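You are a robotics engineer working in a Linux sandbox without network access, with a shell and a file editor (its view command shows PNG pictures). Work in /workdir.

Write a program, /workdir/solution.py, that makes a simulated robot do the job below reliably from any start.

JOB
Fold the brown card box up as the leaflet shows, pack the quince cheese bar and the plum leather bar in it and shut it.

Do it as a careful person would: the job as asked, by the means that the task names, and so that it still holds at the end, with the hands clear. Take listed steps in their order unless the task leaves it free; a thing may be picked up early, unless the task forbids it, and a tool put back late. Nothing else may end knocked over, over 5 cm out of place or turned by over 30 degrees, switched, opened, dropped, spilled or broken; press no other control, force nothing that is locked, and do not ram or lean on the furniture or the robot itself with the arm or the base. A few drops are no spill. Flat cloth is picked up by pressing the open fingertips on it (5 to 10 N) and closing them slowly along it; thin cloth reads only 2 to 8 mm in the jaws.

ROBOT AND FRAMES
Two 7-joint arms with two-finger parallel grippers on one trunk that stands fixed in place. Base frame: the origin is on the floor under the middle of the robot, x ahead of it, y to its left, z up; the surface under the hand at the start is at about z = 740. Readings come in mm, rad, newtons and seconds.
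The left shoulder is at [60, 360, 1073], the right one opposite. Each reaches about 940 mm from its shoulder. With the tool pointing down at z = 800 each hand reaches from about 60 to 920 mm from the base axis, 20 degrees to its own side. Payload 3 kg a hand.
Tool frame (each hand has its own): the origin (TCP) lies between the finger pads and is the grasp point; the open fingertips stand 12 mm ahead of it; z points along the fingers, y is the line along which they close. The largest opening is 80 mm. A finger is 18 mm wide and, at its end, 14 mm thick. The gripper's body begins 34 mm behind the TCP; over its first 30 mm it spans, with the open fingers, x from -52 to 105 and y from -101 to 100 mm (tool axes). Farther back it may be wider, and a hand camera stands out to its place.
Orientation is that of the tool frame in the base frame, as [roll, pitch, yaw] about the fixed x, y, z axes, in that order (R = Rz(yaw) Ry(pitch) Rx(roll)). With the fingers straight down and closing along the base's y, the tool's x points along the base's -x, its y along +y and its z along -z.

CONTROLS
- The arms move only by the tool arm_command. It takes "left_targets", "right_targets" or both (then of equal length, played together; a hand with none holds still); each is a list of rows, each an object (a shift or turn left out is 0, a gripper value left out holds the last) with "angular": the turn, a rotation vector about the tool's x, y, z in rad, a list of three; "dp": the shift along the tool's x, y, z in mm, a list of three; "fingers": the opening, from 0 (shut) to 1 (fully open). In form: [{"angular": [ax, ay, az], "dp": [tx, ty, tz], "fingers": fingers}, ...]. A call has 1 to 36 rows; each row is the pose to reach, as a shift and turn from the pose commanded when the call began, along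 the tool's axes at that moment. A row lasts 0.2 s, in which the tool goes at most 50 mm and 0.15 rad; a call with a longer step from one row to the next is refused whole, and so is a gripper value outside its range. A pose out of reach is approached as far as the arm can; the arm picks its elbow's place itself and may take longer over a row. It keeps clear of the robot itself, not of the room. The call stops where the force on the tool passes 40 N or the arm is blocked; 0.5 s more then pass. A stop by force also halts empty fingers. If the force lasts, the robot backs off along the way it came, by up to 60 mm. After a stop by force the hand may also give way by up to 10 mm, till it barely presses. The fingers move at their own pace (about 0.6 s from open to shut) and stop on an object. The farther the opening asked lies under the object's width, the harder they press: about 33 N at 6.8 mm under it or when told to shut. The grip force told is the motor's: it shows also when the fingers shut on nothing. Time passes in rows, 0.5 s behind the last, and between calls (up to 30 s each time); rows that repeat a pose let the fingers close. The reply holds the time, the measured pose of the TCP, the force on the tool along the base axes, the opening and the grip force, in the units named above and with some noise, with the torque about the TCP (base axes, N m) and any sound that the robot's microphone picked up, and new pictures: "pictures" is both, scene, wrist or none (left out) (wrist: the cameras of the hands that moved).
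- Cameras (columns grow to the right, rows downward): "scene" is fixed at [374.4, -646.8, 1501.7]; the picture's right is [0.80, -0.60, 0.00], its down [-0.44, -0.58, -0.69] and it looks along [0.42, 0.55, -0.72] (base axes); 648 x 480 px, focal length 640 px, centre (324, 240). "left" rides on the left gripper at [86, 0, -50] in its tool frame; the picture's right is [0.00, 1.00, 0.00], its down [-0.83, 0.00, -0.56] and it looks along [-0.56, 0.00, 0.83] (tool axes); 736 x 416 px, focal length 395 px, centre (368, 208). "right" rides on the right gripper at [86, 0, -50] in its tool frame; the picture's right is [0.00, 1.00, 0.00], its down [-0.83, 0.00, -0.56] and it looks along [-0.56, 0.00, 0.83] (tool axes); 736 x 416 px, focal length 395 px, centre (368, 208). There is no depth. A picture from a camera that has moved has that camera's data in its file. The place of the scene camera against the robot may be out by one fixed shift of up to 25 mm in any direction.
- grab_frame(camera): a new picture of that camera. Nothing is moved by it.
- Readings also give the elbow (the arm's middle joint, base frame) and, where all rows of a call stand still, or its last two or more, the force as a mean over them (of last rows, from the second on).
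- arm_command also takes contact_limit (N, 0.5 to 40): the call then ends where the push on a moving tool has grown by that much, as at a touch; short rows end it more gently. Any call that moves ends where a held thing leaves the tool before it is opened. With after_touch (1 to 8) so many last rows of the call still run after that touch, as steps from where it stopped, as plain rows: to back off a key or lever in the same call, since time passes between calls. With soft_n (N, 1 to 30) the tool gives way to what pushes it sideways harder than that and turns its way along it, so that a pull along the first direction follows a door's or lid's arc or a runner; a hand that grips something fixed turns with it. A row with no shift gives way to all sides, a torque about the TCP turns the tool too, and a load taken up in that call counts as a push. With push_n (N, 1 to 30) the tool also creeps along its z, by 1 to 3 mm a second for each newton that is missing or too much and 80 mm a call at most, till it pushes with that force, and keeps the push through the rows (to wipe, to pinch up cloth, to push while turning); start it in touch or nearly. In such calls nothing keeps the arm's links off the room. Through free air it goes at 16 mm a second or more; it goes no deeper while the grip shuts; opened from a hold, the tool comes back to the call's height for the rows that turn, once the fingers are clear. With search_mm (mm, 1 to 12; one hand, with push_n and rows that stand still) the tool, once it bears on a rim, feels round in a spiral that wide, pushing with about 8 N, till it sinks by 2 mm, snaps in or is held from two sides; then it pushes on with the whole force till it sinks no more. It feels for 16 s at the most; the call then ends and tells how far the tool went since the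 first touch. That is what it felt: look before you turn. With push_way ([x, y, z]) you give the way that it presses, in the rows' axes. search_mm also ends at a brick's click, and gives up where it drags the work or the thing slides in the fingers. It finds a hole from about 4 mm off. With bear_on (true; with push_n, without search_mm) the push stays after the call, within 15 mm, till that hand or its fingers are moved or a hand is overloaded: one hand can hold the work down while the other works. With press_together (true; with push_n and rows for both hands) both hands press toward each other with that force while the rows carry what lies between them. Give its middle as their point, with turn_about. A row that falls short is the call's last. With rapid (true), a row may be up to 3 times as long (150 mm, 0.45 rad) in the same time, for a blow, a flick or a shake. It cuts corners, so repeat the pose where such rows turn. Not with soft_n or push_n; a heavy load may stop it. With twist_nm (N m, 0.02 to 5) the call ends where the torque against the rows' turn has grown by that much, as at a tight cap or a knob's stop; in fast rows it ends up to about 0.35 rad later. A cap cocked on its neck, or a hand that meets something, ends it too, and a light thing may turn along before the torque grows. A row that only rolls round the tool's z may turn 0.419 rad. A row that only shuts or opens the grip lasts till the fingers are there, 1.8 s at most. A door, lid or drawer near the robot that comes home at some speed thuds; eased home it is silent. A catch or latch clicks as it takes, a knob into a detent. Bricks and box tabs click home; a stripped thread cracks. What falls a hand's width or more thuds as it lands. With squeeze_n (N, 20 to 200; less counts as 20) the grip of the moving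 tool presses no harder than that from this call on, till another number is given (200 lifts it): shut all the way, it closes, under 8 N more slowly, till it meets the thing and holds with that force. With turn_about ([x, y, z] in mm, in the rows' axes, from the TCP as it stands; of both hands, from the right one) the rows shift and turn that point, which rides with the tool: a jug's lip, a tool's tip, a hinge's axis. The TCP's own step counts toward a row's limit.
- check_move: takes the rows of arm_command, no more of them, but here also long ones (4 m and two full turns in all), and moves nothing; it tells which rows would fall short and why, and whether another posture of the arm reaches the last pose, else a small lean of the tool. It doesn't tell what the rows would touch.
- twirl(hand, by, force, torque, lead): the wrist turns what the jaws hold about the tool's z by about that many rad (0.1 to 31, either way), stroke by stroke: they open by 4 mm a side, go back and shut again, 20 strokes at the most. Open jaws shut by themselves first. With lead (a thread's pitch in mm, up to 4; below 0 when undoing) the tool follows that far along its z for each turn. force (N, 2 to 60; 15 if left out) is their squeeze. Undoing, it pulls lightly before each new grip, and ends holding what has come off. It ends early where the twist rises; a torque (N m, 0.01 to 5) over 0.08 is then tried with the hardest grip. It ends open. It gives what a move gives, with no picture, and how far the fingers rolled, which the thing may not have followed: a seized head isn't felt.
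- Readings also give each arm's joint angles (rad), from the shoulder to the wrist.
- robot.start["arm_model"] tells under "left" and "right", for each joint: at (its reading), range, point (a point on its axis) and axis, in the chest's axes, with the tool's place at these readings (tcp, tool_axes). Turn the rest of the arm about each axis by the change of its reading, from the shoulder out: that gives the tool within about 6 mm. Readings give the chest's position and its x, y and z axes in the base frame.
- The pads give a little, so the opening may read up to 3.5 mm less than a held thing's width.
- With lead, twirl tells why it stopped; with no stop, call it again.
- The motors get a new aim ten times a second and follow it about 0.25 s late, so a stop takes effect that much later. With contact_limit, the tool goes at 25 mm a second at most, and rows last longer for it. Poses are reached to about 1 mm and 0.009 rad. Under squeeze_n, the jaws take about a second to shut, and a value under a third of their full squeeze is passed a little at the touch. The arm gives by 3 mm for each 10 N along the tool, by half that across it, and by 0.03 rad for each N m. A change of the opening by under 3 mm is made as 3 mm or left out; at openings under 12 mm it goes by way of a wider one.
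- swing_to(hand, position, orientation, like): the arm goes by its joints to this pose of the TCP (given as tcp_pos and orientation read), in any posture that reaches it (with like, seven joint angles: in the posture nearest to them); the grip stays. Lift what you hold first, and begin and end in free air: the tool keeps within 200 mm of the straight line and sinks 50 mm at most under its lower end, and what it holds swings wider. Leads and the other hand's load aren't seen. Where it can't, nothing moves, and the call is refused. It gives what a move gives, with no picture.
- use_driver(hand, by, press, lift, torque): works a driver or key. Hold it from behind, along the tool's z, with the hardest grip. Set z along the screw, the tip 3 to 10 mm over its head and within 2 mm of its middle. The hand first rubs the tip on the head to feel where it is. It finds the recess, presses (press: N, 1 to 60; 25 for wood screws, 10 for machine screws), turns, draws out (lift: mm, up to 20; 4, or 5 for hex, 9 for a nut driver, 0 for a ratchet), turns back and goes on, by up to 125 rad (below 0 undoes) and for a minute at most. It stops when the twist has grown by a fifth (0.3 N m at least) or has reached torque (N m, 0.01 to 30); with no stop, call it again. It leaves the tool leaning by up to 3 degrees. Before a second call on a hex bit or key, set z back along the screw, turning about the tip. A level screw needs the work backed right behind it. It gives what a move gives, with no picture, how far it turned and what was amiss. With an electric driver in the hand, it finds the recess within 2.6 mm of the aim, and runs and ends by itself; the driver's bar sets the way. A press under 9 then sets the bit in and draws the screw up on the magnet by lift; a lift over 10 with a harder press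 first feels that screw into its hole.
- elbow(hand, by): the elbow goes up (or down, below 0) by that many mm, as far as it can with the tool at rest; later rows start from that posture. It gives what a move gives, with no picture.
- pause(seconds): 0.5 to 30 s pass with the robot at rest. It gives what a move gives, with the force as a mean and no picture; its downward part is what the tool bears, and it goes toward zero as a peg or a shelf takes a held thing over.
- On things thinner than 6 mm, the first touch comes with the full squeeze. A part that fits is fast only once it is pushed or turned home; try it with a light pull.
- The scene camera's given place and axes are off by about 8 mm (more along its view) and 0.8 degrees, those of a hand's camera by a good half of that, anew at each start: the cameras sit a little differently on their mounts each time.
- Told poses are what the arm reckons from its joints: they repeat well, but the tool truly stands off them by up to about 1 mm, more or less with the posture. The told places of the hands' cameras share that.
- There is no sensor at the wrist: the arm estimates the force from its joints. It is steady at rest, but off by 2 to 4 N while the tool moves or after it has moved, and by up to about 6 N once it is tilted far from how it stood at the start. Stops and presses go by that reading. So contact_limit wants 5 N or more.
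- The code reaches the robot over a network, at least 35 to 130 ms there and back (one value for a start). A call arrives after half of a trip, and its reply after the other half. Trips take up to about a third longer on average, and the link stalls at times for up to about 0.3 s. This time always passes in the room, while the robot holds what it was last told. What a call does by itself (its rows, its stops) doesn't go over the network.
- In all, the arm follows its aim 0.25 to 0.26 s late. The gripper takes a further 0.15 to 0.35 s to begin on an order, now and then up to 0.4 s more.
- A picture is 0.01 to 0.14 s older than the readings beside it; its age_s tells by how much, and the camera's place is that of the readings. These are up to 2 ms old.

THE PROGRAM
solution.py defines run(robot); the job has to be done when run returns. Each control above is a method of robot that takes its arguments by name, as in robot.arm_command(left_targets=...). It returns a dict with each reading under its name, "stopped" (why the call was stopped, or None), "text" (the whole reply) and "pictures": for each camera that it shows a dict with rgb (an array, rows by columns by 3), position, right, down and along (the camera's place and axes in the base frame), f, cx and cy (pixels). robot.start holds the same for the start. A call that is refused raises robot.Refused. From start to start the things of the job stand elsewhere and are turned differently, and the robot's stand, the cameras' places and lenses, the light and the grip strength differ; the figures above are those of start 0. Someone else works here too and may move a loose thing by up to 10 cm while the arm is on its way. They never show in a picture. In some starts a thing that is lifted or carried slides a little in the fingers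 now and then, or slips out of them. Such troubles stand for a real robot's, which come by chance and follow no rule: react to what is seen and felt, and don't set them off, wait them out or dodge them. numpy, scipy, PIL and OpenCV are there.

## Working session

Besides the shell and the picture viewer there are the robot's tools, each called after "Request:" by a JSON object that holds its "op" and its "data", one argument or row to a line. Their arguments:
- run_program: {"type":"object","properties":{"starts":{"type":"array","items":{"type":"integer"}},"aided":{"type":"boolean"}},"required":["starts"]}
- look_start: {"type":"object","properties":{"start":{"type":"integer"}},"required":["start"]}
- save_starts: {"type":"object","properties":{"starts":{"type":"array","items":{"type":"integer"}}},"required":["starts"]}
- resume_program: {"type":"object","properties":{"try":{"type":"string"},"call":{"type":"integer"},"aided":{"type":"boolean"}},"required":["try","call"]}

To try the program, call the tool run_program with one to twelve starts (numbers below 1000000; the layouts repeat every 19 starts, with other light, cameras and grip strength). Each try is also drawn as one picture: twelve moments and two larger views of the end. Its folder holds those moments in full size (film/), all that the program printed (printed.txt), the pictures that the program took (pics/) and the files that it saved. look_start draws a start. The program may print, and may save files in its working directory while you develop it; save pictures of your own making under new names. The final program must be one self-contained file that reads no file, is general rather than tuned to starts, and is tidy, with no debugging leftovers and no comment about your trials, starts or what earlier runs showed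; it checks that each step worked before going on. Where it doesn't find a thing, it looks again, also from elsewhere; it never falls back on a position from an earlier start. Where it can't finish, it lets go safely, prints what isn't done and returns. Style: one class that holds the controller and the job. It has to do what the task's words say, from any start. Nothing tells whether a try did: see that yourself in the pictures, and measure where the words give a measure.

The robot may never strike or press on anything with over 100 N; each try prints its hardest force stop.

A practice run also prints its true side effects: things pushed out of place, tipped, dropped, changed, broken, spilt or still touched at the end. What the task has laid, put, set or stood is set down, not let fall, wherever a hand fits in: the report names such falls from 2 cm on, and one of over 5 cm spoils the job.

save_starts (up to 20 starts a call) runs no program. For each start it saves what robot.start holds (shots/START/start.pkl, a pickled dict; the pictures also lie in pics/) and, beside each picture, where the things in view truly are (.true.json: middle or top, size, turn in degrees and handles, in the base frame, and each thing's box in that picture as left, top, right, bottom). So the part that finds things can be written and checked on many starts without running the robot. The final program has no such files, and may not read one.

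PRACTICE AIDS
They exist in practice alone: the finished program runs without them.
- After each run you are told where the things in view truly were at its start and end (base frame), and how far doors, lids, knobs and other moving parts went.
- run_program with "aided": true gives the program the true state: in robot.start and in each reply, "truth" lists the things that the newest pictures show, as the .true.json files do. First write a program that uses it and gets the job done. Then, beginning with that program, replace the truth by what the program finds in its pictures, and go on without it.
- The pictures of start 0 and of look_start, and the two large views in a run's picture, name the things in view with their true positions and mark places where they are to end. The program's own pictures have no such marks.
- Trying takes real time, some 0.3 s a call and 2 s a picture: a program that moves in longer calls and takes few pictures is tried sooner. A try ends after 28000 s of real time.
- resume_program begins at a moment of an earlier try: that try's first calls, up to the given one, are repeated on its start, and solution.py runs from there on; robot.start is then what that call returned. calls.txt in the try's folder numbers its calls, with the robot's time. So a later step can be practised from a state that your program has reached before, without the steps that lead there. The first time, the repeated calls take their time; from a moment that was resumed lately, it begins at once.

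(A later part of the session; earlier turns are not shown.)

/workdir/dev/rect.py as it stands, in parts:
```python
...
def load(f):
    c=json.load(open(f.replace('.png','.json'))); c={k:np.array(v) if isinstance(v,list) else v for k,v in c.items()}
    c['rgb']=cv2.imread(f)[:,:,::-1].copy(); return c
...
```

```bash
cd /workdir && cat src/d_find.py
```

```text
    def locate(self, view, loose):
        """The state that fits the view best, with the share of the outline that fits.

        loose names the creases whose angles are open, each with its least and greatest angle.
        """
        def settle(state):
            spread = {'x': 8, 'y': 8, 'yaw': 3} | {name: 1.5 for name in PANELS if state.get(name, 0) > 5}
            state = self.fit([view], state, spread | dict.fromkeys(loose, 1.5), (16, 10, 6))[0]
            for name, (least, most) in loose.items():
                state = self.sweep(view, state, name, np.arange(least, most + 1, 3.))
            return self.fit([view], state, spread | dict.fromkeys(loose, 8), (8, 5, 4, 3, 3))

        found = settle(self.state)
        if found[1] < .8:
            found = max(found, settle(self.search(view, self.state)), key=lambda pair: pair[1])
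        return found

    def look(self, hand, back, loose=None, across=0, height=230):
        """Finds the box with the camera standing `back` from its middle, on that hand's side."""
        for _ in range(6):
            own = self.own_end(hand)
            position, turn, _ = self.at((across, own * (back - 86), height - 12), -Z, own * Y)
            line = self.reach(hand, position)
            self.hover(hand, position - unit(line) * max(0, np.linalg.norm(line) - 770), turn[:, 0])
            view = self.picture(hand)
            state, share = self.locate(view, loose or {})
            moved = math.hypot(state['x'] - self.state['x'], state['y'] - self.state['y'])
            moved += 3 * abs(wrap(state['yaw'] - self.state['yaw']))
            if share > .65:
                self.state = state
                if moved < 30:
                    return view
            else:
                height, back = min(height + 60, 380), back + 50
        raise Stuck('the box cannot be made out')

    def ear_angle(self, view, ear):
        """An ear stands against other card, so its angle is read from the shading at its cut rim."""
        grey = np.log(view['rgb'].sum(2) + 25)
        rim = RIM_PANEL == list(PANELS).index(ear)
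        rim &= (abs(RIM_POINT[:, 0]) > 100) & (abs(RIM_POINT[:, 1]) > 95)

        def contrast(angle):
            pixels, ahead = (self.project(view, carried(self.state | {ear: angle}, RIM_PANEL[rim],
                                                        RIM_POINT[rim] + 1.5 * Z + step)) for step in (0, RIM_WAY[rim]))
            along = (ahead - pixels) / np.linalg.norm(ahead - pixels, axis=1, keepdims=True)
            line = pixels[:, None] + (along[:, ::-1] * (1, -1))[:, None] * np.arange(-4, 5)[:, None]
            steps = abs(np.diff(sample(grey, line), axis=1)).sum(1)
            return np.sqrt(steps * sample(view['seen'], line).min(1)).mean()

        return max(np.arange(0, 120.), key=contrast)

    def survey(self):
        """Finds the flat blank and the table's edges; the blank's views also calibrate both cameras."""
        self.rest('left')
        self.hover('right', vec(540, -280, TABLE + 330), -X)
        views = [self.picture('right')]
        middle = self.on_level(views[0], (views[0]['cx'], views[0]['cy']), 0)
        self.state = self.search(views[0], {'x': middle[0], 'y': middle[1]})
        y = min(max(self.state['y'], -350), -80)
        for hand, position, side in (('right', (670, y + 130), Y), ('right', (670, y - 250), -Y),
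                                     ('left', (660, y + 190), Y), ('left', (560, y + 170), -X)):
            if hand == 'left':
                self.rest('right')
            self.hover(hand, vec(*position, TABLE + 290), side)
            views.append(self.picture(hand))
        spread = {'x': 20, 'y': 20, 'yaw': 5} | {(hand, k): 4 if k < 3 else .5 for hand in SIDE for k in range(6)}
        state = self.fit(views, self.state, spread, (24, 20, 16, 10, 6))[0]
        for hand in SIDE:
            self.card_warmth[hand] = np.median(np.concatenate(
                [view['warmth'][self.silhouette(view, state) * view['seen'] > 0] for view in views if view['hand'] == hand]))
        self.state = self.fit(views, state, spread, (10, 6, 4, 3, 3))[0]
        if min(self.fit([view], self.state, {'x': 1e-3}, (3,))[1] for view in views) < .7:
            raise Hitch('the views of the blank do not agree')
        self.hover('left', vec(580, 230, TABLE + 330), -X)
        views.append(self.picture('left'))
        self.edge = self.table_edge(views[1:4], np.arange(700, 400., -1), np.arange(-600, 200., 4), 0)
        self.table_end = self.table_edge(views[-1:], np.arange(self.edge + 20, self.edge + 330, 4), np.arange(250, 650.), 1)
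        for name in BARS:
            sightings = [bar for view in views if (bar := self.spot_bar(view, name))]
            if sightings:
                self.bars[name] = min(sightings, key=lambda bar: bar['misfit'])

    def table_edge(self, views, xs, ys, axis):
        """Where the blue top ends, going along the grid's xs (axis 0) or ys (axis 1)."""
        votes = 0
        for view in views:
            clear = view['seen'] * (1 - cv2.dilate(self.silhouette(view, self.state), np.ones((9, 9))))
            blue = (view['warmth'] < self.card_warmth[view['hand']] - .165).astype(np.float32)
            clear, blue = (np.moveaxis(self.from_above(view, image, xs, ys, 0), axis, 0) for image in (clear, blue))
            votes = votes + (clear[:-8] * clear[8:] * blue[:-8] * (1 - blue[8:])).sum(1)
        return float((xs, ys)[axis][4 + np.convolve(votes, np.ones(7), 'same').argmax()])

    def spot_bar(self, view, name):
        """Fits a bar's outline to the patch of its colour; misfit tells how well, in pixels."""
        red, green, blue = np.moveaxis(view['rgb'], 2, 0)
        if name == BARS[0]:
            colour = (view['warmth'] > self.card_warmth[view['hand']] + .055) & (green > .68 * red)
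        else:
            colour = (red + blue) / 2 - green > .05 * (red + green + blue + 25)
        colour = cv2.morphologyEx((colour & (view['seen'] > 0)).astype(np.uint8), cv2.MORPH_OPEN, np.ones((3, 3)))
        colour = cv2.morphologyEx(colour, cv2.MORPH_CLOSE, np.ones((7, 7)))
        ways = vec(*[(cos(a), sin(a)) for a in range(0, 360, 5)])
        corners = vec(*[(x, y, z) for x in (-54, 54) for y in (-23, 23) for z in (1.5, 18.5)])
        found = []
        for outline in cv2.findContours(colour, cv2.RETR_EXTERNAL, cv2.CHAIN_APPROX_NONE)[0]:
            hull = cv2.convexHull(outline)[:, 0]
            (x, y), size, yaw = cv2.minAreaRect(self.on_level(view, hull, 12)[:, :2].astype(np.float32))
            if not (1500 < size[0] * size[1] < 14000 and self.edge < x < self.edge + 520 and y < self.table_end):
                continue

            def misses(bar):
                pixels = self.project(view, corners @ spin(Z, bar[2]).T + vec(bar[0], bar[1], TABLE + 1))
                return (pixels @ ways.T).max(0) - (hull @ ways.T).max(0) - .5

            result = least_squares(misses, (x, y, yaw + 90 * (size[1] > size[0])), loss='soft_l1')
            found.append(dict(zip(('x', 'y', 'yaw'), result.x), misfit=result.fun.std()))
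        return min(found, key=lambda bar: bar['misfit'], default=None)

    def find_bar(self, name):
        """Looks at a bar from close by, searching the table where it is not at its last place."""
        places = [(self.edge + dx, y) for y in (250, 50, -150) for dx in (100, 300)]
        for _ in range(10):
            last = self.bars.pop(name, None)
            if not last and not places:
                break
            target = vec(*((last['x'], last['y']) if last else places.pop(0)), 0)
            hand = 'left' if np.linalg.norm(self.reach('left', target)) < 900 else 'right'
            line = self.reach(hand, target)
            if SIDE[hand] * (target[1] - self.aim[OTHER[hand]][0][1]) < 280:
                self.rest(OTHER[hand])
            back = max(50 if last else 90, np.linalg.norm(line) - 750)
            self.hover(hand, target - unit(line) * back + Z * (TABLE + (210 if last else 320)), -line)
            bar = self.spot_bar(self.picture(hand), name)
            if bar:
                self.bars[name] = bar
                if math.dist(target[:2], (bar['x'], bar['y'])) < (50 if bar['misfit'] < 2.5 else 15):
                    return bar
        raise Stuck(f'the {name} cannot be found')
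```

```bash
cd /workdir && ls runs | tail -12; ls runs/041_start9 runs/041_start9/film | head -40; cat runs/041_start9/printed.txt | cut -c1-220
```

```text
037_start14
037_start2
037_start9
038_start14
038_start2
038_start9
039_start17
040_start17
041_start13
041_start14
041_start3
041_start9
runs/041_start9:
calls.txt
film
film.png
log.pkl
marks.pkl
pics
printed.txt
solution.py
trace.txt

runs/041_start9/film:
00_0s.png
01_28s.png
02_64s.png
03_87s.png
04_125s.png
05_163s.png
06_233s.png
07_290s.png
08_402s.png
09_502s.png
10_658s.png
11_719s.png
survey t28 edge 522 end 351 err -0.1 1.4 -0.4
  !! 50 stopped in row 12 (right hand): the force on the tool passed its limit at 40 N (the readings are from after the stop); the commanded pose is now the measured one
While a side is not bent: the right hand was stopped: stopped in row 12 (right hand): the force on the tool passed its limit at 40 N (the readings are from after the stop); the commanded pose is now the measured one
ok c77 t141 a side bent | s-=50
ok c84 t159 a side stand | s-=80
ok c99 t194 a side bent | s+=50
ok c106 t212 a side stand | s+=81
ok c134 t270 ears are not folded in | e-+=84 e++=84
ok c156 t321 ears are not folded in | e--=83 e+-=84
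ok c174 t357 front wall raised | front=28
ok c195 t393 front wall locked | front=90 top=75 inner=104 s-=91 e-+=90 s+=89 e++=90
ok c206 t417 back wall raised | back=32 s-=88
  !! 211 heard: click, click
ok c220 t450 lid lie flat | top=81 inner=98 back=0
ok c237 t484 flap bent | flap=47
ok c252 t512 a wing bent | w+=50
ok c259 t530 a wing stand | w+=95
  look 262 r t534 sh1.00 (91 -79 179.3) w-=0 err x0.3 y4.7 yaw-0.7 w--0.6 BAD
ok c275 t569 a wing bent | w-=50
ok c282 t587 a wing stand | w-=95
ok c284 t589 box ready for packing | 
ok c300 t612 box ready for packing | 
  look 329 r t660 sh1.00 (93 203 -1.0)  err x-0.3 y4.0 yaw0.0 BAD
While the box is not shut: the box has moved
  look 333 l t671 sh0.99 (93 200 -1.1) lid=5 back=35 err x-0.3 y0.5 yaw-0.1 lid-7.5 back3.0 BAD
  look 338 r t683 sh0.99 (94 203 -1.8)  err x0.0 y4.3 yaw-0.8 BAD
  look 355 l t717 sh0.97 (96 203 -1.1) lid=85 back=89 err x-0.4 y0.4 yaw-0.1 lid-9.4 back1.5 BAD
ok c355 t717 box shut | back=88 lid=94 flap=86 e--=90 e+-=89
The box is folded, packed and shut.
```

View /workdir/start0/pics/000_scene.png

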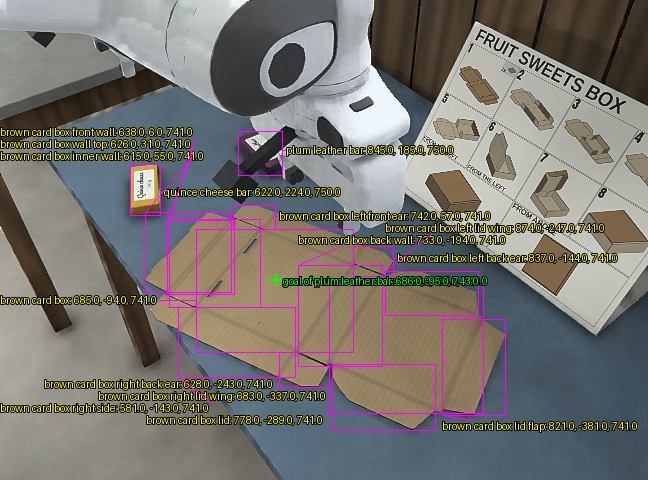

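View /workdir/runs/041_start9/film.png

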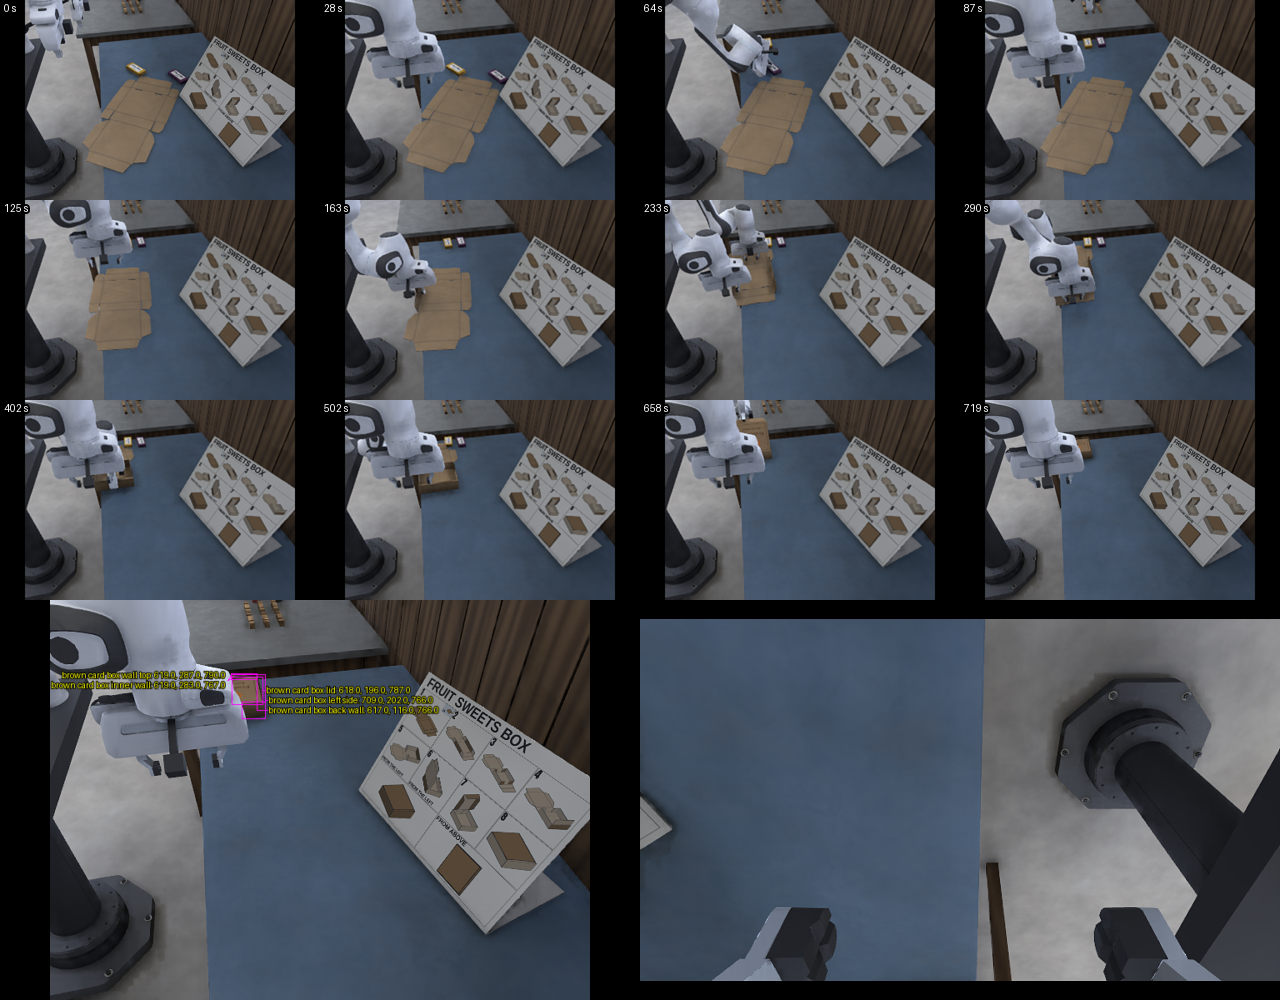

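```bash
cd /workdir && sed -n 1,110p runs/041_start9/trace.txt | cut -c1-170
```

```text
    c1 t4 l[540, 420, 1000] o80.0 F[1, -1, -1]  box[701.0, -274.0, 741.0, 148.0]
    c2 t5 r[540, -280, 1070] o80.0 F[0, 0, 0]  box[701.0, -274.0, 741.0, 148.0]
    c4 t9 r[670, -138, 1030] o80.0 F[0, 0, -1]  box[701.0, -274.0, 741.0, 148.0]
    c6 t15 r[670, -518, 1030] o80.0 F[-1, 2, -1]  box[701.0, -274.0, 741.0, 148.0]
    c8 t17 r[540, -420, 1000] o80.0 F[0, 0, -1]  box[701.0, -274.0, 741.0, 148.0]
    c9 t21 l[660, -79, 1030] o80.0 F[0, 0, -1]  box[701.0, -274.0, 741.0, 148.0]
    c11 t24 l[560, -97, 1030] o80.0 F[0, -1, -1]  box[701.0, -274.0, 741.0, 148.0]
    c13 t28 l[581, 230, 1071] o80.0 F[0, -1, -2]  box[701.0, -274.0, 741.0, 148.0]
survey t28 edge 522 end 351 err -0.1 1.4 -0.4
    c15 t30 l[668, 10, 949] o80.0 F[0, -2, 0]  box[701.0, -274.0, 741.0, 148.0]
  bar 16 q (710 -13 121) misfit 0.7 err -0.3 1.6 -1.0
    c17 t33 l[709, -14, 761] o69.9 F[0, 1, 0]  box[701.0, -274.0, 741.0, 148.0]
    c18 t35 l[709, -14, 760] o48.1 F[1, 1, 0]  box[701.0, -274.0, 741.0, 148.0]
    c19 t37 l[700, 283, 783] o48.1 F[1, -1, -3]  box[701.0, -274.0, 741.0, 148.0]
    c20 t39 l[700, 283, 760] o47.9 F[1, -1, -2]  box[701.0, -274.0, 741.0, 148.0]
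    c21 t40 l[700, 283, 760] o54.9 F[1, -2, -1]  box[701.0, -274.0, 741.0, 148.0]
    c22 t41 l[700, 283, 841] o54.9 F[0, -1, -1]  box[701.0, -274.0, 741.0, 148.0]
    c23 t45 l[651, 289, 951] o80.0 F[2, 0, -1]  box[701.0, -274.0, 741.0, 148.0]
  bar 24 q (700 283 90) misfit 0.7 err 0.3 1.2 -0.9
    c25 t48 r[785, -162, 950] o80.0 F[0, -1, -1]  box[701.0, -274.0, 741.0, 148.0]
  bar 26 p (910 -124 113) misfit 0.6 err -0.6 2.0 -0.8
    c27 t52 l[540, 420, 999] o80.0 F[0, 0, 0]  box[701.0, -274.0, 741.0, 148.0]
    c28 t58 r[899, -127, 785] o0.0 F[-2, 0, -2]  box[701.0, -274.0, 741.0, 148.0]
    c29 t59 r[900, -127, 780] o0.0 F[-4, 0, 5]  box[701.0, -274.0, 741.0, 148.0]
    c30 t64 r[681, -3, 779] o0.0 F[3, 0, 4]  box[678.0, -274.0, 742.0, 153.0]
    c31 t66 r[679, -2, 826] o0.0 F[-2, 2, -3]  box[678.0, -274.0, 742.0, 153.0]
    c32 t70 r[540, -420, 1000] o79.6 F[-1, 2, -1]  box[678.0, -274.0, 742.0, 153.0]
    c33 t73 l[642, 26, 948] o80.0 F[1, 0, -1]  box[678.0, -274.0, 742.0, 153.0]
  bar 34 p (692 0 114) misfit 0.5 err -0.3 1.1 -0.8
    c35 t75 l[691, 1, 760] o69.9 F[0, 0, 0]  box[678.0, -274.0, 742.0, 153.0]
    c36 t77 l[691, 1, 759] o48.1 F[0, 0, 0]  box[678.0, -274.0, 742.0, 153.0]
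    c37 t80 l[784, 284, 784] o48.1 F[0, 0, -3]  box[678.0, -274.0, 742.0, 153.0]
    c38 t81 l[784, 284, 761] o48.1 F[0, 0, -3]  box[678.0, -274.0, 742.0, 153.0]
    c39 t82 l[784, 284, 761] o54.9 F[0, 0, -1]  box[678.0, -274.0, 742.0, 153.0]
    c40 t84 l[784, 283, 840] o54.9 F[1, 0, -2]  box[678.0, -274.0, 742.0, 153.0]
    c41 t87 l[735, 288, 951] o80.0 F[0, 0, -1]  box[678.0, -274.0, 742.0, 153.0]
  bar 42 p (784 283 90) misfit 0.6 err 0.1 1.6 -0.9
    c43 t91 l[540, 420, 999] o80.0 F[0, 0, -1]  box[678.0, -274.0, 742.0, 153.0]
    c44 t93 r[620, -344, 970] o79.6 F[-1, 0, -1]  box[678.0, -274.0, 742.0, 153.0]
  look 45 r t93 sh0.92 (155 -272 -27.4) s-=1 err x-1.3 y2.0 yaw-0.4 s-1.3
    c46 t94 r[602, -351, 971] o79.6 F[0, 0, -1]  box[678.0, -274.0, 742.0, 153.0]
  look 47 r t94 sh0.95 (155 -273 -27.4) s-=2 err x-1.3 y1.0 yaw-0.4 s-2.1
    c48 t97 r[662, -299, 761] o79.6 F[-1, 0, 0]  box[678.0, -274.0, 742.0, 153.0]
    c49 t98 r[663, -299, 756] o79.4 F[-6, 0, 16]  box[678.0, -274.0, 741.0, 153.0]
  !! 50 stopped in row 12 (right hand): the force on the tool passed its limit at 40 N (the readings are from after the stop); the commanded pose is now the measured one
    c50 t102 r[607, -186, 756] o79.6 F[0, 1, 0]  box[633.0, -176.0, 741.0, 168.0]
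    c51 t103 r[607, -186, 815] o79.6 F[0, 0, 0]  box[633.0, -176.0, 742.0, 168.0]
    c52 t106 r[603, -352, 970] o79.6 F[-1, 2, -2]  box[633.0, -176.0, 742.0, 168.0]
  look 53 r t106 sh0.86 (111 -174 -12.4) s-=2 err x0.0 y2.2 yaw-0.4 s-2.3
    c54 t108 r[582, -269, 969] o79.6 F[-1, -1, -1]  box[633.0, -176.0, 742.0, 168.0]
  look 55 r t108 sh0.86 (110 -174 -12.4) s-=4 err x-1.1 y1.7 yaw-0.4 s-3.9
    c56 t110 r[626, -203, 761] o79.6 F[-2, 1, -1]  box[633.0, -176.0, 742.0, 168.0]
    c57 t112 r[626, -203, 756] o79.6 F[-7, -2, 19]  box[633.0, -176.0, 741.0, 168.0]
    c58 t113 r[611, -188, 756] o78.8 F[5, -4, 25]  box[622.0, -170.0, 741.0, 171.0]
    c59 t114 r[606, -188, 777] o79.6 F[-2, 1, -1]  box[621.0, -170.0, 742.0, 171.0]
    c60 t116 r[579, -264, 970] o79.6 F[1, 1, -1]  box[621.0, -170.0, 742.0, 171.0]
  look 61 r t116 sh0.90 (98 -168 -9.6) s-=4 err x-0.6 y2.1 yaw-0.6 s-3.5
    c62 t117 r[574, -265, 970] o79.6 F[-2, 2, -1]  box[621.0, -170.0, 742.0, 171.0]
  look 63 r t117 sh0.89 (98 -168 -9.7) s-=4 err x-1.0 y1.5 yaw-0.7 s-3.5
    c64 t120 r[614, -198, 761] o79.6 F[-1, 0, -1]  box[621.0, -170.0, 742.0, 171.0]
    c65 t122 r[615, -199, 756] o79.6 F[-6, -2, 18]  box[621.0, -170.0, 741.0, 171.0]
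    c66 t122 r[611, -190, 756] o78.8 F[4, -4, 14]  box[620.0, -165.0, 741.0, 172.0]
    c67 t123 r[608, -189, 777] o79.6 F[0, 0, -1]  box[619.0, -164.0, 742.0, 172.0]
    c68 t125 r[579, -264, 970] o79.6 F[0, 1, -1]  box[619.0, -164.0, 742.0, 172.0]
  look 69 r t125 sh0.91 (96 -164 -8.3) s-=3 err x-1.3 y0.4 yaw-0.3 s-3.3
    c70 t127 r[573, -262, 970] o79.6 F[0, 1, -1]  box[619.0, -164.0, 742.0, 172.0]
  look 71 r t127 sh0.89 (96 -163 -8.4) s-=3 err x-1.2 y0.5 yaw-0.4 s-3.5
    c72 t131 r[495, -146, 753] o49.6 F[-2, 1, -1]  box[619.0, -164.0, 742.0, 172.0]
    c73 t133 r[496, -146, 754] o2.9 F[-1, 1, 1] s-=19 box[621.0, -165.0, 741.0, 172.0]
    c74 t136 r[536, -152, 778] o2.9 F[-2, -1, 9] s-=102 box[618.0, -166.0, 741.0, 172.0]
    c75 t139 r[499, -146, 818] o60.2 F[0, 3, -2] s-=50 box[615.0, -167.0, 742.0, 171.0]
    c76 t141 r[573, -262, 970] o80.0 F[-2, 1, -1] s-=50 box[615.0, -167.0, 742.0, 171.0]
  look 77 r t141 sh0.73 (92 -166 -9.7) s-=47 err x-0.8 y1.0 yaw-0.7 s--3.0
ok c77 t141 a side bent | s-=50
  look 78 r t141 sh0.70 (92 -166 -9.7) s-=47 err x-0.8 y0.9 yaw-0.7 s--3.2
    c79 t144 r[527, -150, 767] o80.0 F[0, 0, -1] s-=50 box[615.0, -167.0, 742.0, 171.0]
    c80 t148 r[560, -155, 765] o24.9 F[-8, -1, 19] e--=-3 s-=136 e-+=-3 box[617.0, -167.0, 741.0, 171.0]
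    c81 t155  e--=-4 s-=137 e-+=-4 box[617.0, -167.0, 741.0, 171.0]
    c82 t157 r[533, -152, 822] o67.6 F[0, 0, -2] s-=80 box[620.0, -168.0, 742.0, 171.0]
    c83 t159 r[567, -263, 970] o79.6 F[-2, 0, -2] s-=80 box[620.0, -168.0, 742.0, 171.0]
  look 84 r t159 sh0.83 (97 -166 -9.8) s-=79 err x-0.6 y1.6 yaw-0.8 s--1.1
ok c84 t159 a side stand | s-=80
    c85 t161 r[631, -274, 970] o79.6 F[-1, 1, -2] s-=80 box[620.0, -168.0, 742.0, 171.0]
  look 86 r t161 sh0.82 (97 -165 -9.8) s+=1 err x-1.2 y3.2 yaw-0.8 s+0.5
    c87 t163 r[514, -196, 778] o33.6 F[-1, 1, 0] s-=80 box[620.0, -168.0, 742.0, 171.0]
    c88 t164 r[514, -196, 778] o2.9 F[-1, 1, 1] s-=80 box[618.0, -169.0, 742.0, 170.0]
    c89 t170 r[708, -129, 778] o2.9 F[0, 0, 2] s-=80 box[609.0, -174.0, 742.0, 0.0]
    c90 t171 r[707, -129, 777] o33.8 F[0, 0, 0] s-=80 box[608.0, -174.0, 742.0, 0.0]
    c91 t172 r[716, -130, 828] o33.8 F[0, 1, -2] s-=80 box[608.0, -174.0, 742.0, 0.0]
    c92 t179 r[578, -284, 970] o80.0 F[1, 1, -2] s-=80 box[608.0, -174.0, 742.0, 0.0]
  look 93 r t179 sh0.81 (84 -174 179.3) s+=1 err x-1.6 y-0.2 yaw-0.7 s+0.7
    c94 t184 r[484, -172, 753] o50.0 F[-3, 1, -2] s-=80 box[608.0, -174.0, 742.0, 0.0]
    c95 t186 r[484, -173, 754] o2.9 F[-1, 1, 0] s-=80 s+=19 box[610.0, -175.0, 742.0, 0.0]
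    c96 t189 r[526, -172, 778] o2.9 F[-2, 2, 8] s-=80 s+=102 box[609.0, -174.0, 741.0, -1.0]
    c97 t192 r[488, -172, 818] o59.9 F[0, 2, -2] s-=80 s+=50 box[608.0, -174.0, 742.0, -1.0]
    c98 t194 r[575, -277, 970] o79.8 F[-1, 1, -1] s-=80 s+=50 box[608.0, -174.0, 742.0, -1.0]
  look 99 r t194 sh0.86 (84 -174 178.4) s+=51 err x-1.7 y0.2 yaw-0.6 s+0.8
ok c99 t194 a side bent | s+=50
  look 100 r t194 sh0.87 (84 -174 178.4) s+=51 err x-1.8 y0.2 yaw-0.6 s+0.8
    c101 t197 r[519, -171, 766] o79.8 F[-1, -1, 0] s-=80 s+=50 box[608.0, -174.0, 742.0, -1.0]
    c102 t201 r[553, -172, 765] o24.3 F[-10, 0, 20] s-=80 e+-=-5 s+=137 e++=-5 box[610.0, -174.0, 741.0, -1.0]
    c103 t208  s-=80 e+-=-7 s+=138 e++=-7 box[610.0, -174.0, 741.0, -1.0]
    c104 t210 r[525, -172, 822] o68.2 F[0, 1, -2] s-=80 s+=81 box[613.0, -175.0, 742.0, -1.0]
    c105 t212 r[573, -278, 970] o80.0 F[-2, 1, -2] s-=80 s+=81 box[613.0, -175.0, 742.0, -1.0]
  look 106 r t212 sh0.84 (89 -175 178.5) s+=81 err x-1.5 y0.4 yaw-0.5 s+0.3
ok c106 t212 a side stand | s+=81
    c107 t214 r[608, -303, 970] o80.0 F[-1, 2, -2] s-=80 s+=81 box[613.0, -175.0, 742.0, -1.0]
  look 108 r t214 sh0.85 (90 -174 178.3)  err x-0.5 y0.7 yaw-0.7
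  ear e++ 0 true -0.2
  ear e-+ 0 true -0.7
```

```bash
cd /workdir && for s in 3 13 14; do echo == $s; awk '/bar .* p \(.* (89|90|91|-90|-89|-91)\)/{f=1} f' runs/041_start$s/trace.txt | awk '/ok c/{exit} {print}' | grep -v "look " | awk '$3 ~ /^r/ && ($5+0<790)' | cut -c1-130; done
```

```text
== 3
    c46 t82 r[669, -182, 760] o80.2 F[1, 0, 1]  box[684.0, -155.0, 741.0, 155.0]
    c47 t83 r[670, -182, 755] o80.2 F[-3, -2, 14]  box[685.0, -155.0, 741.0, 155.0]
    c48 t85 r[602, -189, 755] o79.0 F[6, 4, 14]  box[634.0, -172.0, 741.0, 162.0]
    c49 t86 r[599, -192, 777] o80.2 F[1, -1, 0]  box[633.0, -173.0, 741.0, 163.0]
    c54 t92 r[620, -201, 762] o80.2 F[0, 0, 1]  box[633.0, -173.0, 741.0, 163.0]
    c55 t94 r[621, -201, 755] o79.8 F[-6, -2, 16]  box[634.0, -173.0, 741.0, 163.0]
    c56 t96 r[609, -187, 755] o79.0 F[3, -1, 13]  box[626.0, -171.0, 741.0, 164.0]
    c57 t96 r[605, -188, 778] o80.2 F[0, 1, 0]  box[625.0, -172.0, 741.0, 164.0]
    c62 t103 r[615, -200, 761] o80.2 F[0, 0, 2]  box[625.0, -172.0, 741.0, 164.0]
    c63 t105 r[615, -201, 755] o79.8 F[-5, -3, 17]  box[625.0, -172.0, 741.0, 164.0]
    c64 t106 r[611, -186, 755] o79.0 F[4, 1, 13]  box[624.0, -170.0, 741.0, 165.0]
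    c65 t107 r[608, -188, 778] o80.2 F[0, 0, 1]  box[623.0, -171.0, 742.0, 165.0]
    c70 t113 r[611, -199, 762] o80.2 F[0, 0, 0]  box[623.0, -171.0, 742.0, 165.0]
    c71 t115 r[612, -199, 755] o79.8 F[-4, -2, 17]  box[623.0, -171.0, 741.0, 165.0]
    c72 t116 r[610, -187, 755] o79.4 F[5, -3, 12]  box[622.0, -166.0, 741.0, 167.0]
    c73 t117 r[607, -188, 778] o80.2 F[1, 0, -1]  box[620.0, -166.0, 742.0, 167.0]
    c78 t123 r[610, -196, 762] o80.2 F[1, -1, 2]  box[620.0, -166.0, 742.0, 167.0]
    c79 t125 r[611, -195, 755] o80.2 F[-5, -1, 17]  box[621.0, -165.0, 741.0, 167.0]
    c80 t126 r[610, -188, 755] o79.4 F[2, 1, 14]  box[620.0, -165.0, 741.0, 167.0]
    c81 t127 r[607, -190, 778] o80.2 F[0, -1, -1]  box[619.0, -166.0, 742.0, 168.0]
    c86 t133 r[609, -195, 761] o80.2 F[1, 0, 1]  box[619.0, -166.0, 742.0, 168.0]
    c87 t135 r[609, -194, 755] o80.2 F[-5, -2, 19]  box[620.0, -165.0, 741.0, 168.0]
    c88 t136 r[609, -188, 755] o79.0 F[2, -1, 16]  box[620.0, -165.0, 741.0, 168.0]
    c89 t137 r[607, -189, 777] o80.2 F[1, 0, -1]  box[618.0, -165.0, 742.0, 168.0]
    c94 t143 r[609, -195, 760] o80.2 F[2, -2, 0]  box[618.0, -165.0, 742.0, 168.0]
    c95 t145 r[610, -195, 755] o80.2 F[-7, -2, 18]  box[619.0, -165.0, 741.0, 168.0]
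    c96 t146 r[610, -189, 755] o79.4 F[1, 2, 17]  box[618.0, -164.0, 741.0, 169.0]
    c97 t147 r[608, -190, 778] o80.2 F[0, 0, 0]  box[618.0, -165.0, 742.0, 169.0]
    c102 t155 r[495, -141, 753] o50.2 F[0, 5, -1]  box[618.0, -165.0, 742.0, 169.0]
    c103 t157 r[495, -141, 753] o3.0 F[1, 4, 0] s-=18 box[620.0, -165.0, 741.0, 169.0]
    c104 t159 r[534, -148, 778] o3.0 F[-2, -3, 13] s-=102 box[617.0, -165.0, 741.0, 169.0]
== 13
    c44 t87 r[702, -178, 762] o80.0 F[0, 0, 0]  box[701.0, -147.0, 741.0, -174.0]
    c45 t89 r[703, -178, 756] o80.0 F[-5, -2, 12]  box[702.0, -147.0, 741.0, -174.0]
    c46 t90 r[652, -191, 756] o79.6 F[5, 2, 11]  box[662.0, -154.0, 741.0, -176.0]
    c47 t91 r[649, -192, 779] o80.0 F[1, 0, 0]  box[660.0, -155.0, 742.0, -176.0]
    c50 t99 r[536, -166, 752] o50.0 F[0, 0, -2]  box[660.0, -155.0, 742.0, -176.0]
    c51 t100 r[536, -166, 753] o2.7 F[2, 0, 0] s-=18 box[662.0, -155.0, 741.0, -176.0]
    c52 t104 r[577, -163, 778] o2.7 F[-1, -3, 11] s-=102 box[660.0, -155.0, 741.0, -176.0]
== 14
    c44 t88 r[730, -258, 761] o80.0 F[0, -2, 2]  box[729.0, -227.0, 741.0, -179.0]
    c45 t90 r[730, -259, 755] o80.0 F[-4, -3, 15]  box[729.0, -227.0, 741.0, -179.0]
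    c46 t93 r[594, -182, 755] o79.6 F[6, -6, 16]  box[624.0, -156.0, 741.0, -177.0]
    c47 t94 r[589, -181, 777] o80.0 F[1, -2, -1]  box[623.0, -155.0, 742.0, -177.0]
    c50 t98 r[625, -187, 760] o80.0 F[1, -2, 2]  box[623.0, -155.0, 742.0, -177.0]
    c51 t100 r[625, -188, 755] o80.0 F[-4, -4, 17]  box[623.0, -155.0, 741.0, -177.0]
    c52 t101 r[610, -191, 755] o79.2 F[9, -2, 15]  box[612.0, -156.0, 741.0, -178.0]
    c53 t102 r[606, -191, 777] o80.0 F[0, -1, 0]  box[611.0, -156.0, 741.0, -178.0]
    c56 t109 r[486, -162, 753] o50.1 F[3, 0, -1]  box[611.0, -156.0, 741.0, -178.0]
    c57 t110 r[486, -162, 753] o2.9 F[5, 0, 1] s-=19 box[613.0, -156.0, 742.0, -178.0]
    c58 t114 r[527, -161, 778] o2.9 F[0, -3, 8] s-=102 box[611.0, -157.0, 741.0, -178.0]
```

```bash
cd /workdir && ls shots | head -30; python3 - <<'E'
import json,glob
for s in range(19):
    f=glob.glob(f'shots/{s}/pics/*scene*.true.json')
    if not f: continue
    out={}
    for g in glob.glob(f'shots/{s}/pics/*.true.json'):
        d=json.load(open(g))
        d=d if isinstance(d,list) else d.get('things',d)
        for t in d: out[t['name']]=t
    b=out.get('brown card box')
    print(s,b and (b.get('centre'),b.get('yaw')),[ (out[n]['centre'],out[n]['yaw']) for n in ('quince cheese bar','plum leather bar') if n in out])
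E
```

```text
0
1
10
11
12
13
14
15
16
17
18
2
3
4
5
6
7
8
9
0 ([685.0, -94.0, 741.0], -155.0) [([622.0, 224.0, 750.0], 64.0), ([845.0, 185.0, 750.0], 88.0)]
1 ([676.0, -277.0, 741.0], 160.0) [([605.0, 43.0, 750.0], -126.0), ([833.0, 47.0, 750.0], 43.0)]
2 ([647.0, -337.0, 741.0], 177.0) [([622.0, -62.0, 750.0], 83.0), ([744.0, -57.0, 750.0], 173.0)]
3 ([684.0, -155.0, 741.0], 155.0) [([582.0, 165.0, 750.0], 53.0), ([766.0, 89.0, 750.0], 106.0)]
4 ([691.0, -253.0, 741.0], 155.0) [([600.0, 0.0, 750.0], -157.0), ([768.0, 27.0, 750.0], 27.0)]
5 ([702.0, -107.0, 741.0], 175.0) [([687.0, 233.0, 750.0], 85.0), ([808.0, 105.0, 750.0], -5.0)]
6 ([675.0, -325.0, 741.0], 157.0) [([661.0, -36.0, 750.0], -21.0), ([848.0, -23.0, 750.0], -107.0)]
7 ([701.0, -188.0, 741.0], -178.0) [([660.0, 140.0, 750.0], -129.0), ([881.0, 165.0, 750.0], 116.0)]
8 ([699.0, -194.0, 741.0], 180.0) [([585.0, 156.0, 750.0], 87.0), ([702.0, 111.0, 750.0], 79.0)]
9 ([701.0, -274.0, 741.0], 148.0) [([710.0, -15.0, 750.0], -58.0), ([911.0, -126.0, 750.0], -66.0)]
10 ([691.0, -227.0, 741.0], -158.0) [([692.0, 91.0, 750.0], -135.0), ([870.0, 74.0, 750.0], 106.0)]
11 ([674.0, -275.0, 741.0], -173.0) [([681.0, 17.0, 750.0], -25.0), ([819.0, 15.0, 750.0], 47.0)]
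12 ([701.0, -136.0, 741.0], 177.0) [([732.0, 117.0, 750.0], -113.0), ([885.0, 94.0, 750.0], 111.0)]
13 ([701.0, -147.0, 741.0], -174.0) [([667.0, 112.0, 750.0], 122.0), ([899.0, 167.0, 750.0], -5.0)]
14 ([729.0, -227.0, 741.0], -179.0) [([818.0, 205.0, 750.0], -9.0), ([890.0, 91.0, 750.0], -19.0)]
15 ([716.0, -325.0, 741.0], 177.0) [([699.0, 141.0, 750.0], -130.0), ([646.0, -64.0, 750.0], 0.0)]
16 ([715.0, -208.0, 741.0], 172.0) [([609.0, 119.0, 750.0], 79.0), ([769.0, 155.0, 750.0], 141.0)]
17 ([696.0, -177.0, 741.0], 179.0) [([634.0, 200.0, 750.0], 52.0), ([783.0, 111.0, 750.0], 42.0)]
18 ([664.0, -221.0, 741.0], 171.0) [([731.0, 35.0, 750.0], 176.0), ([650.0, 201.0, 750.0], 143.0)]
```

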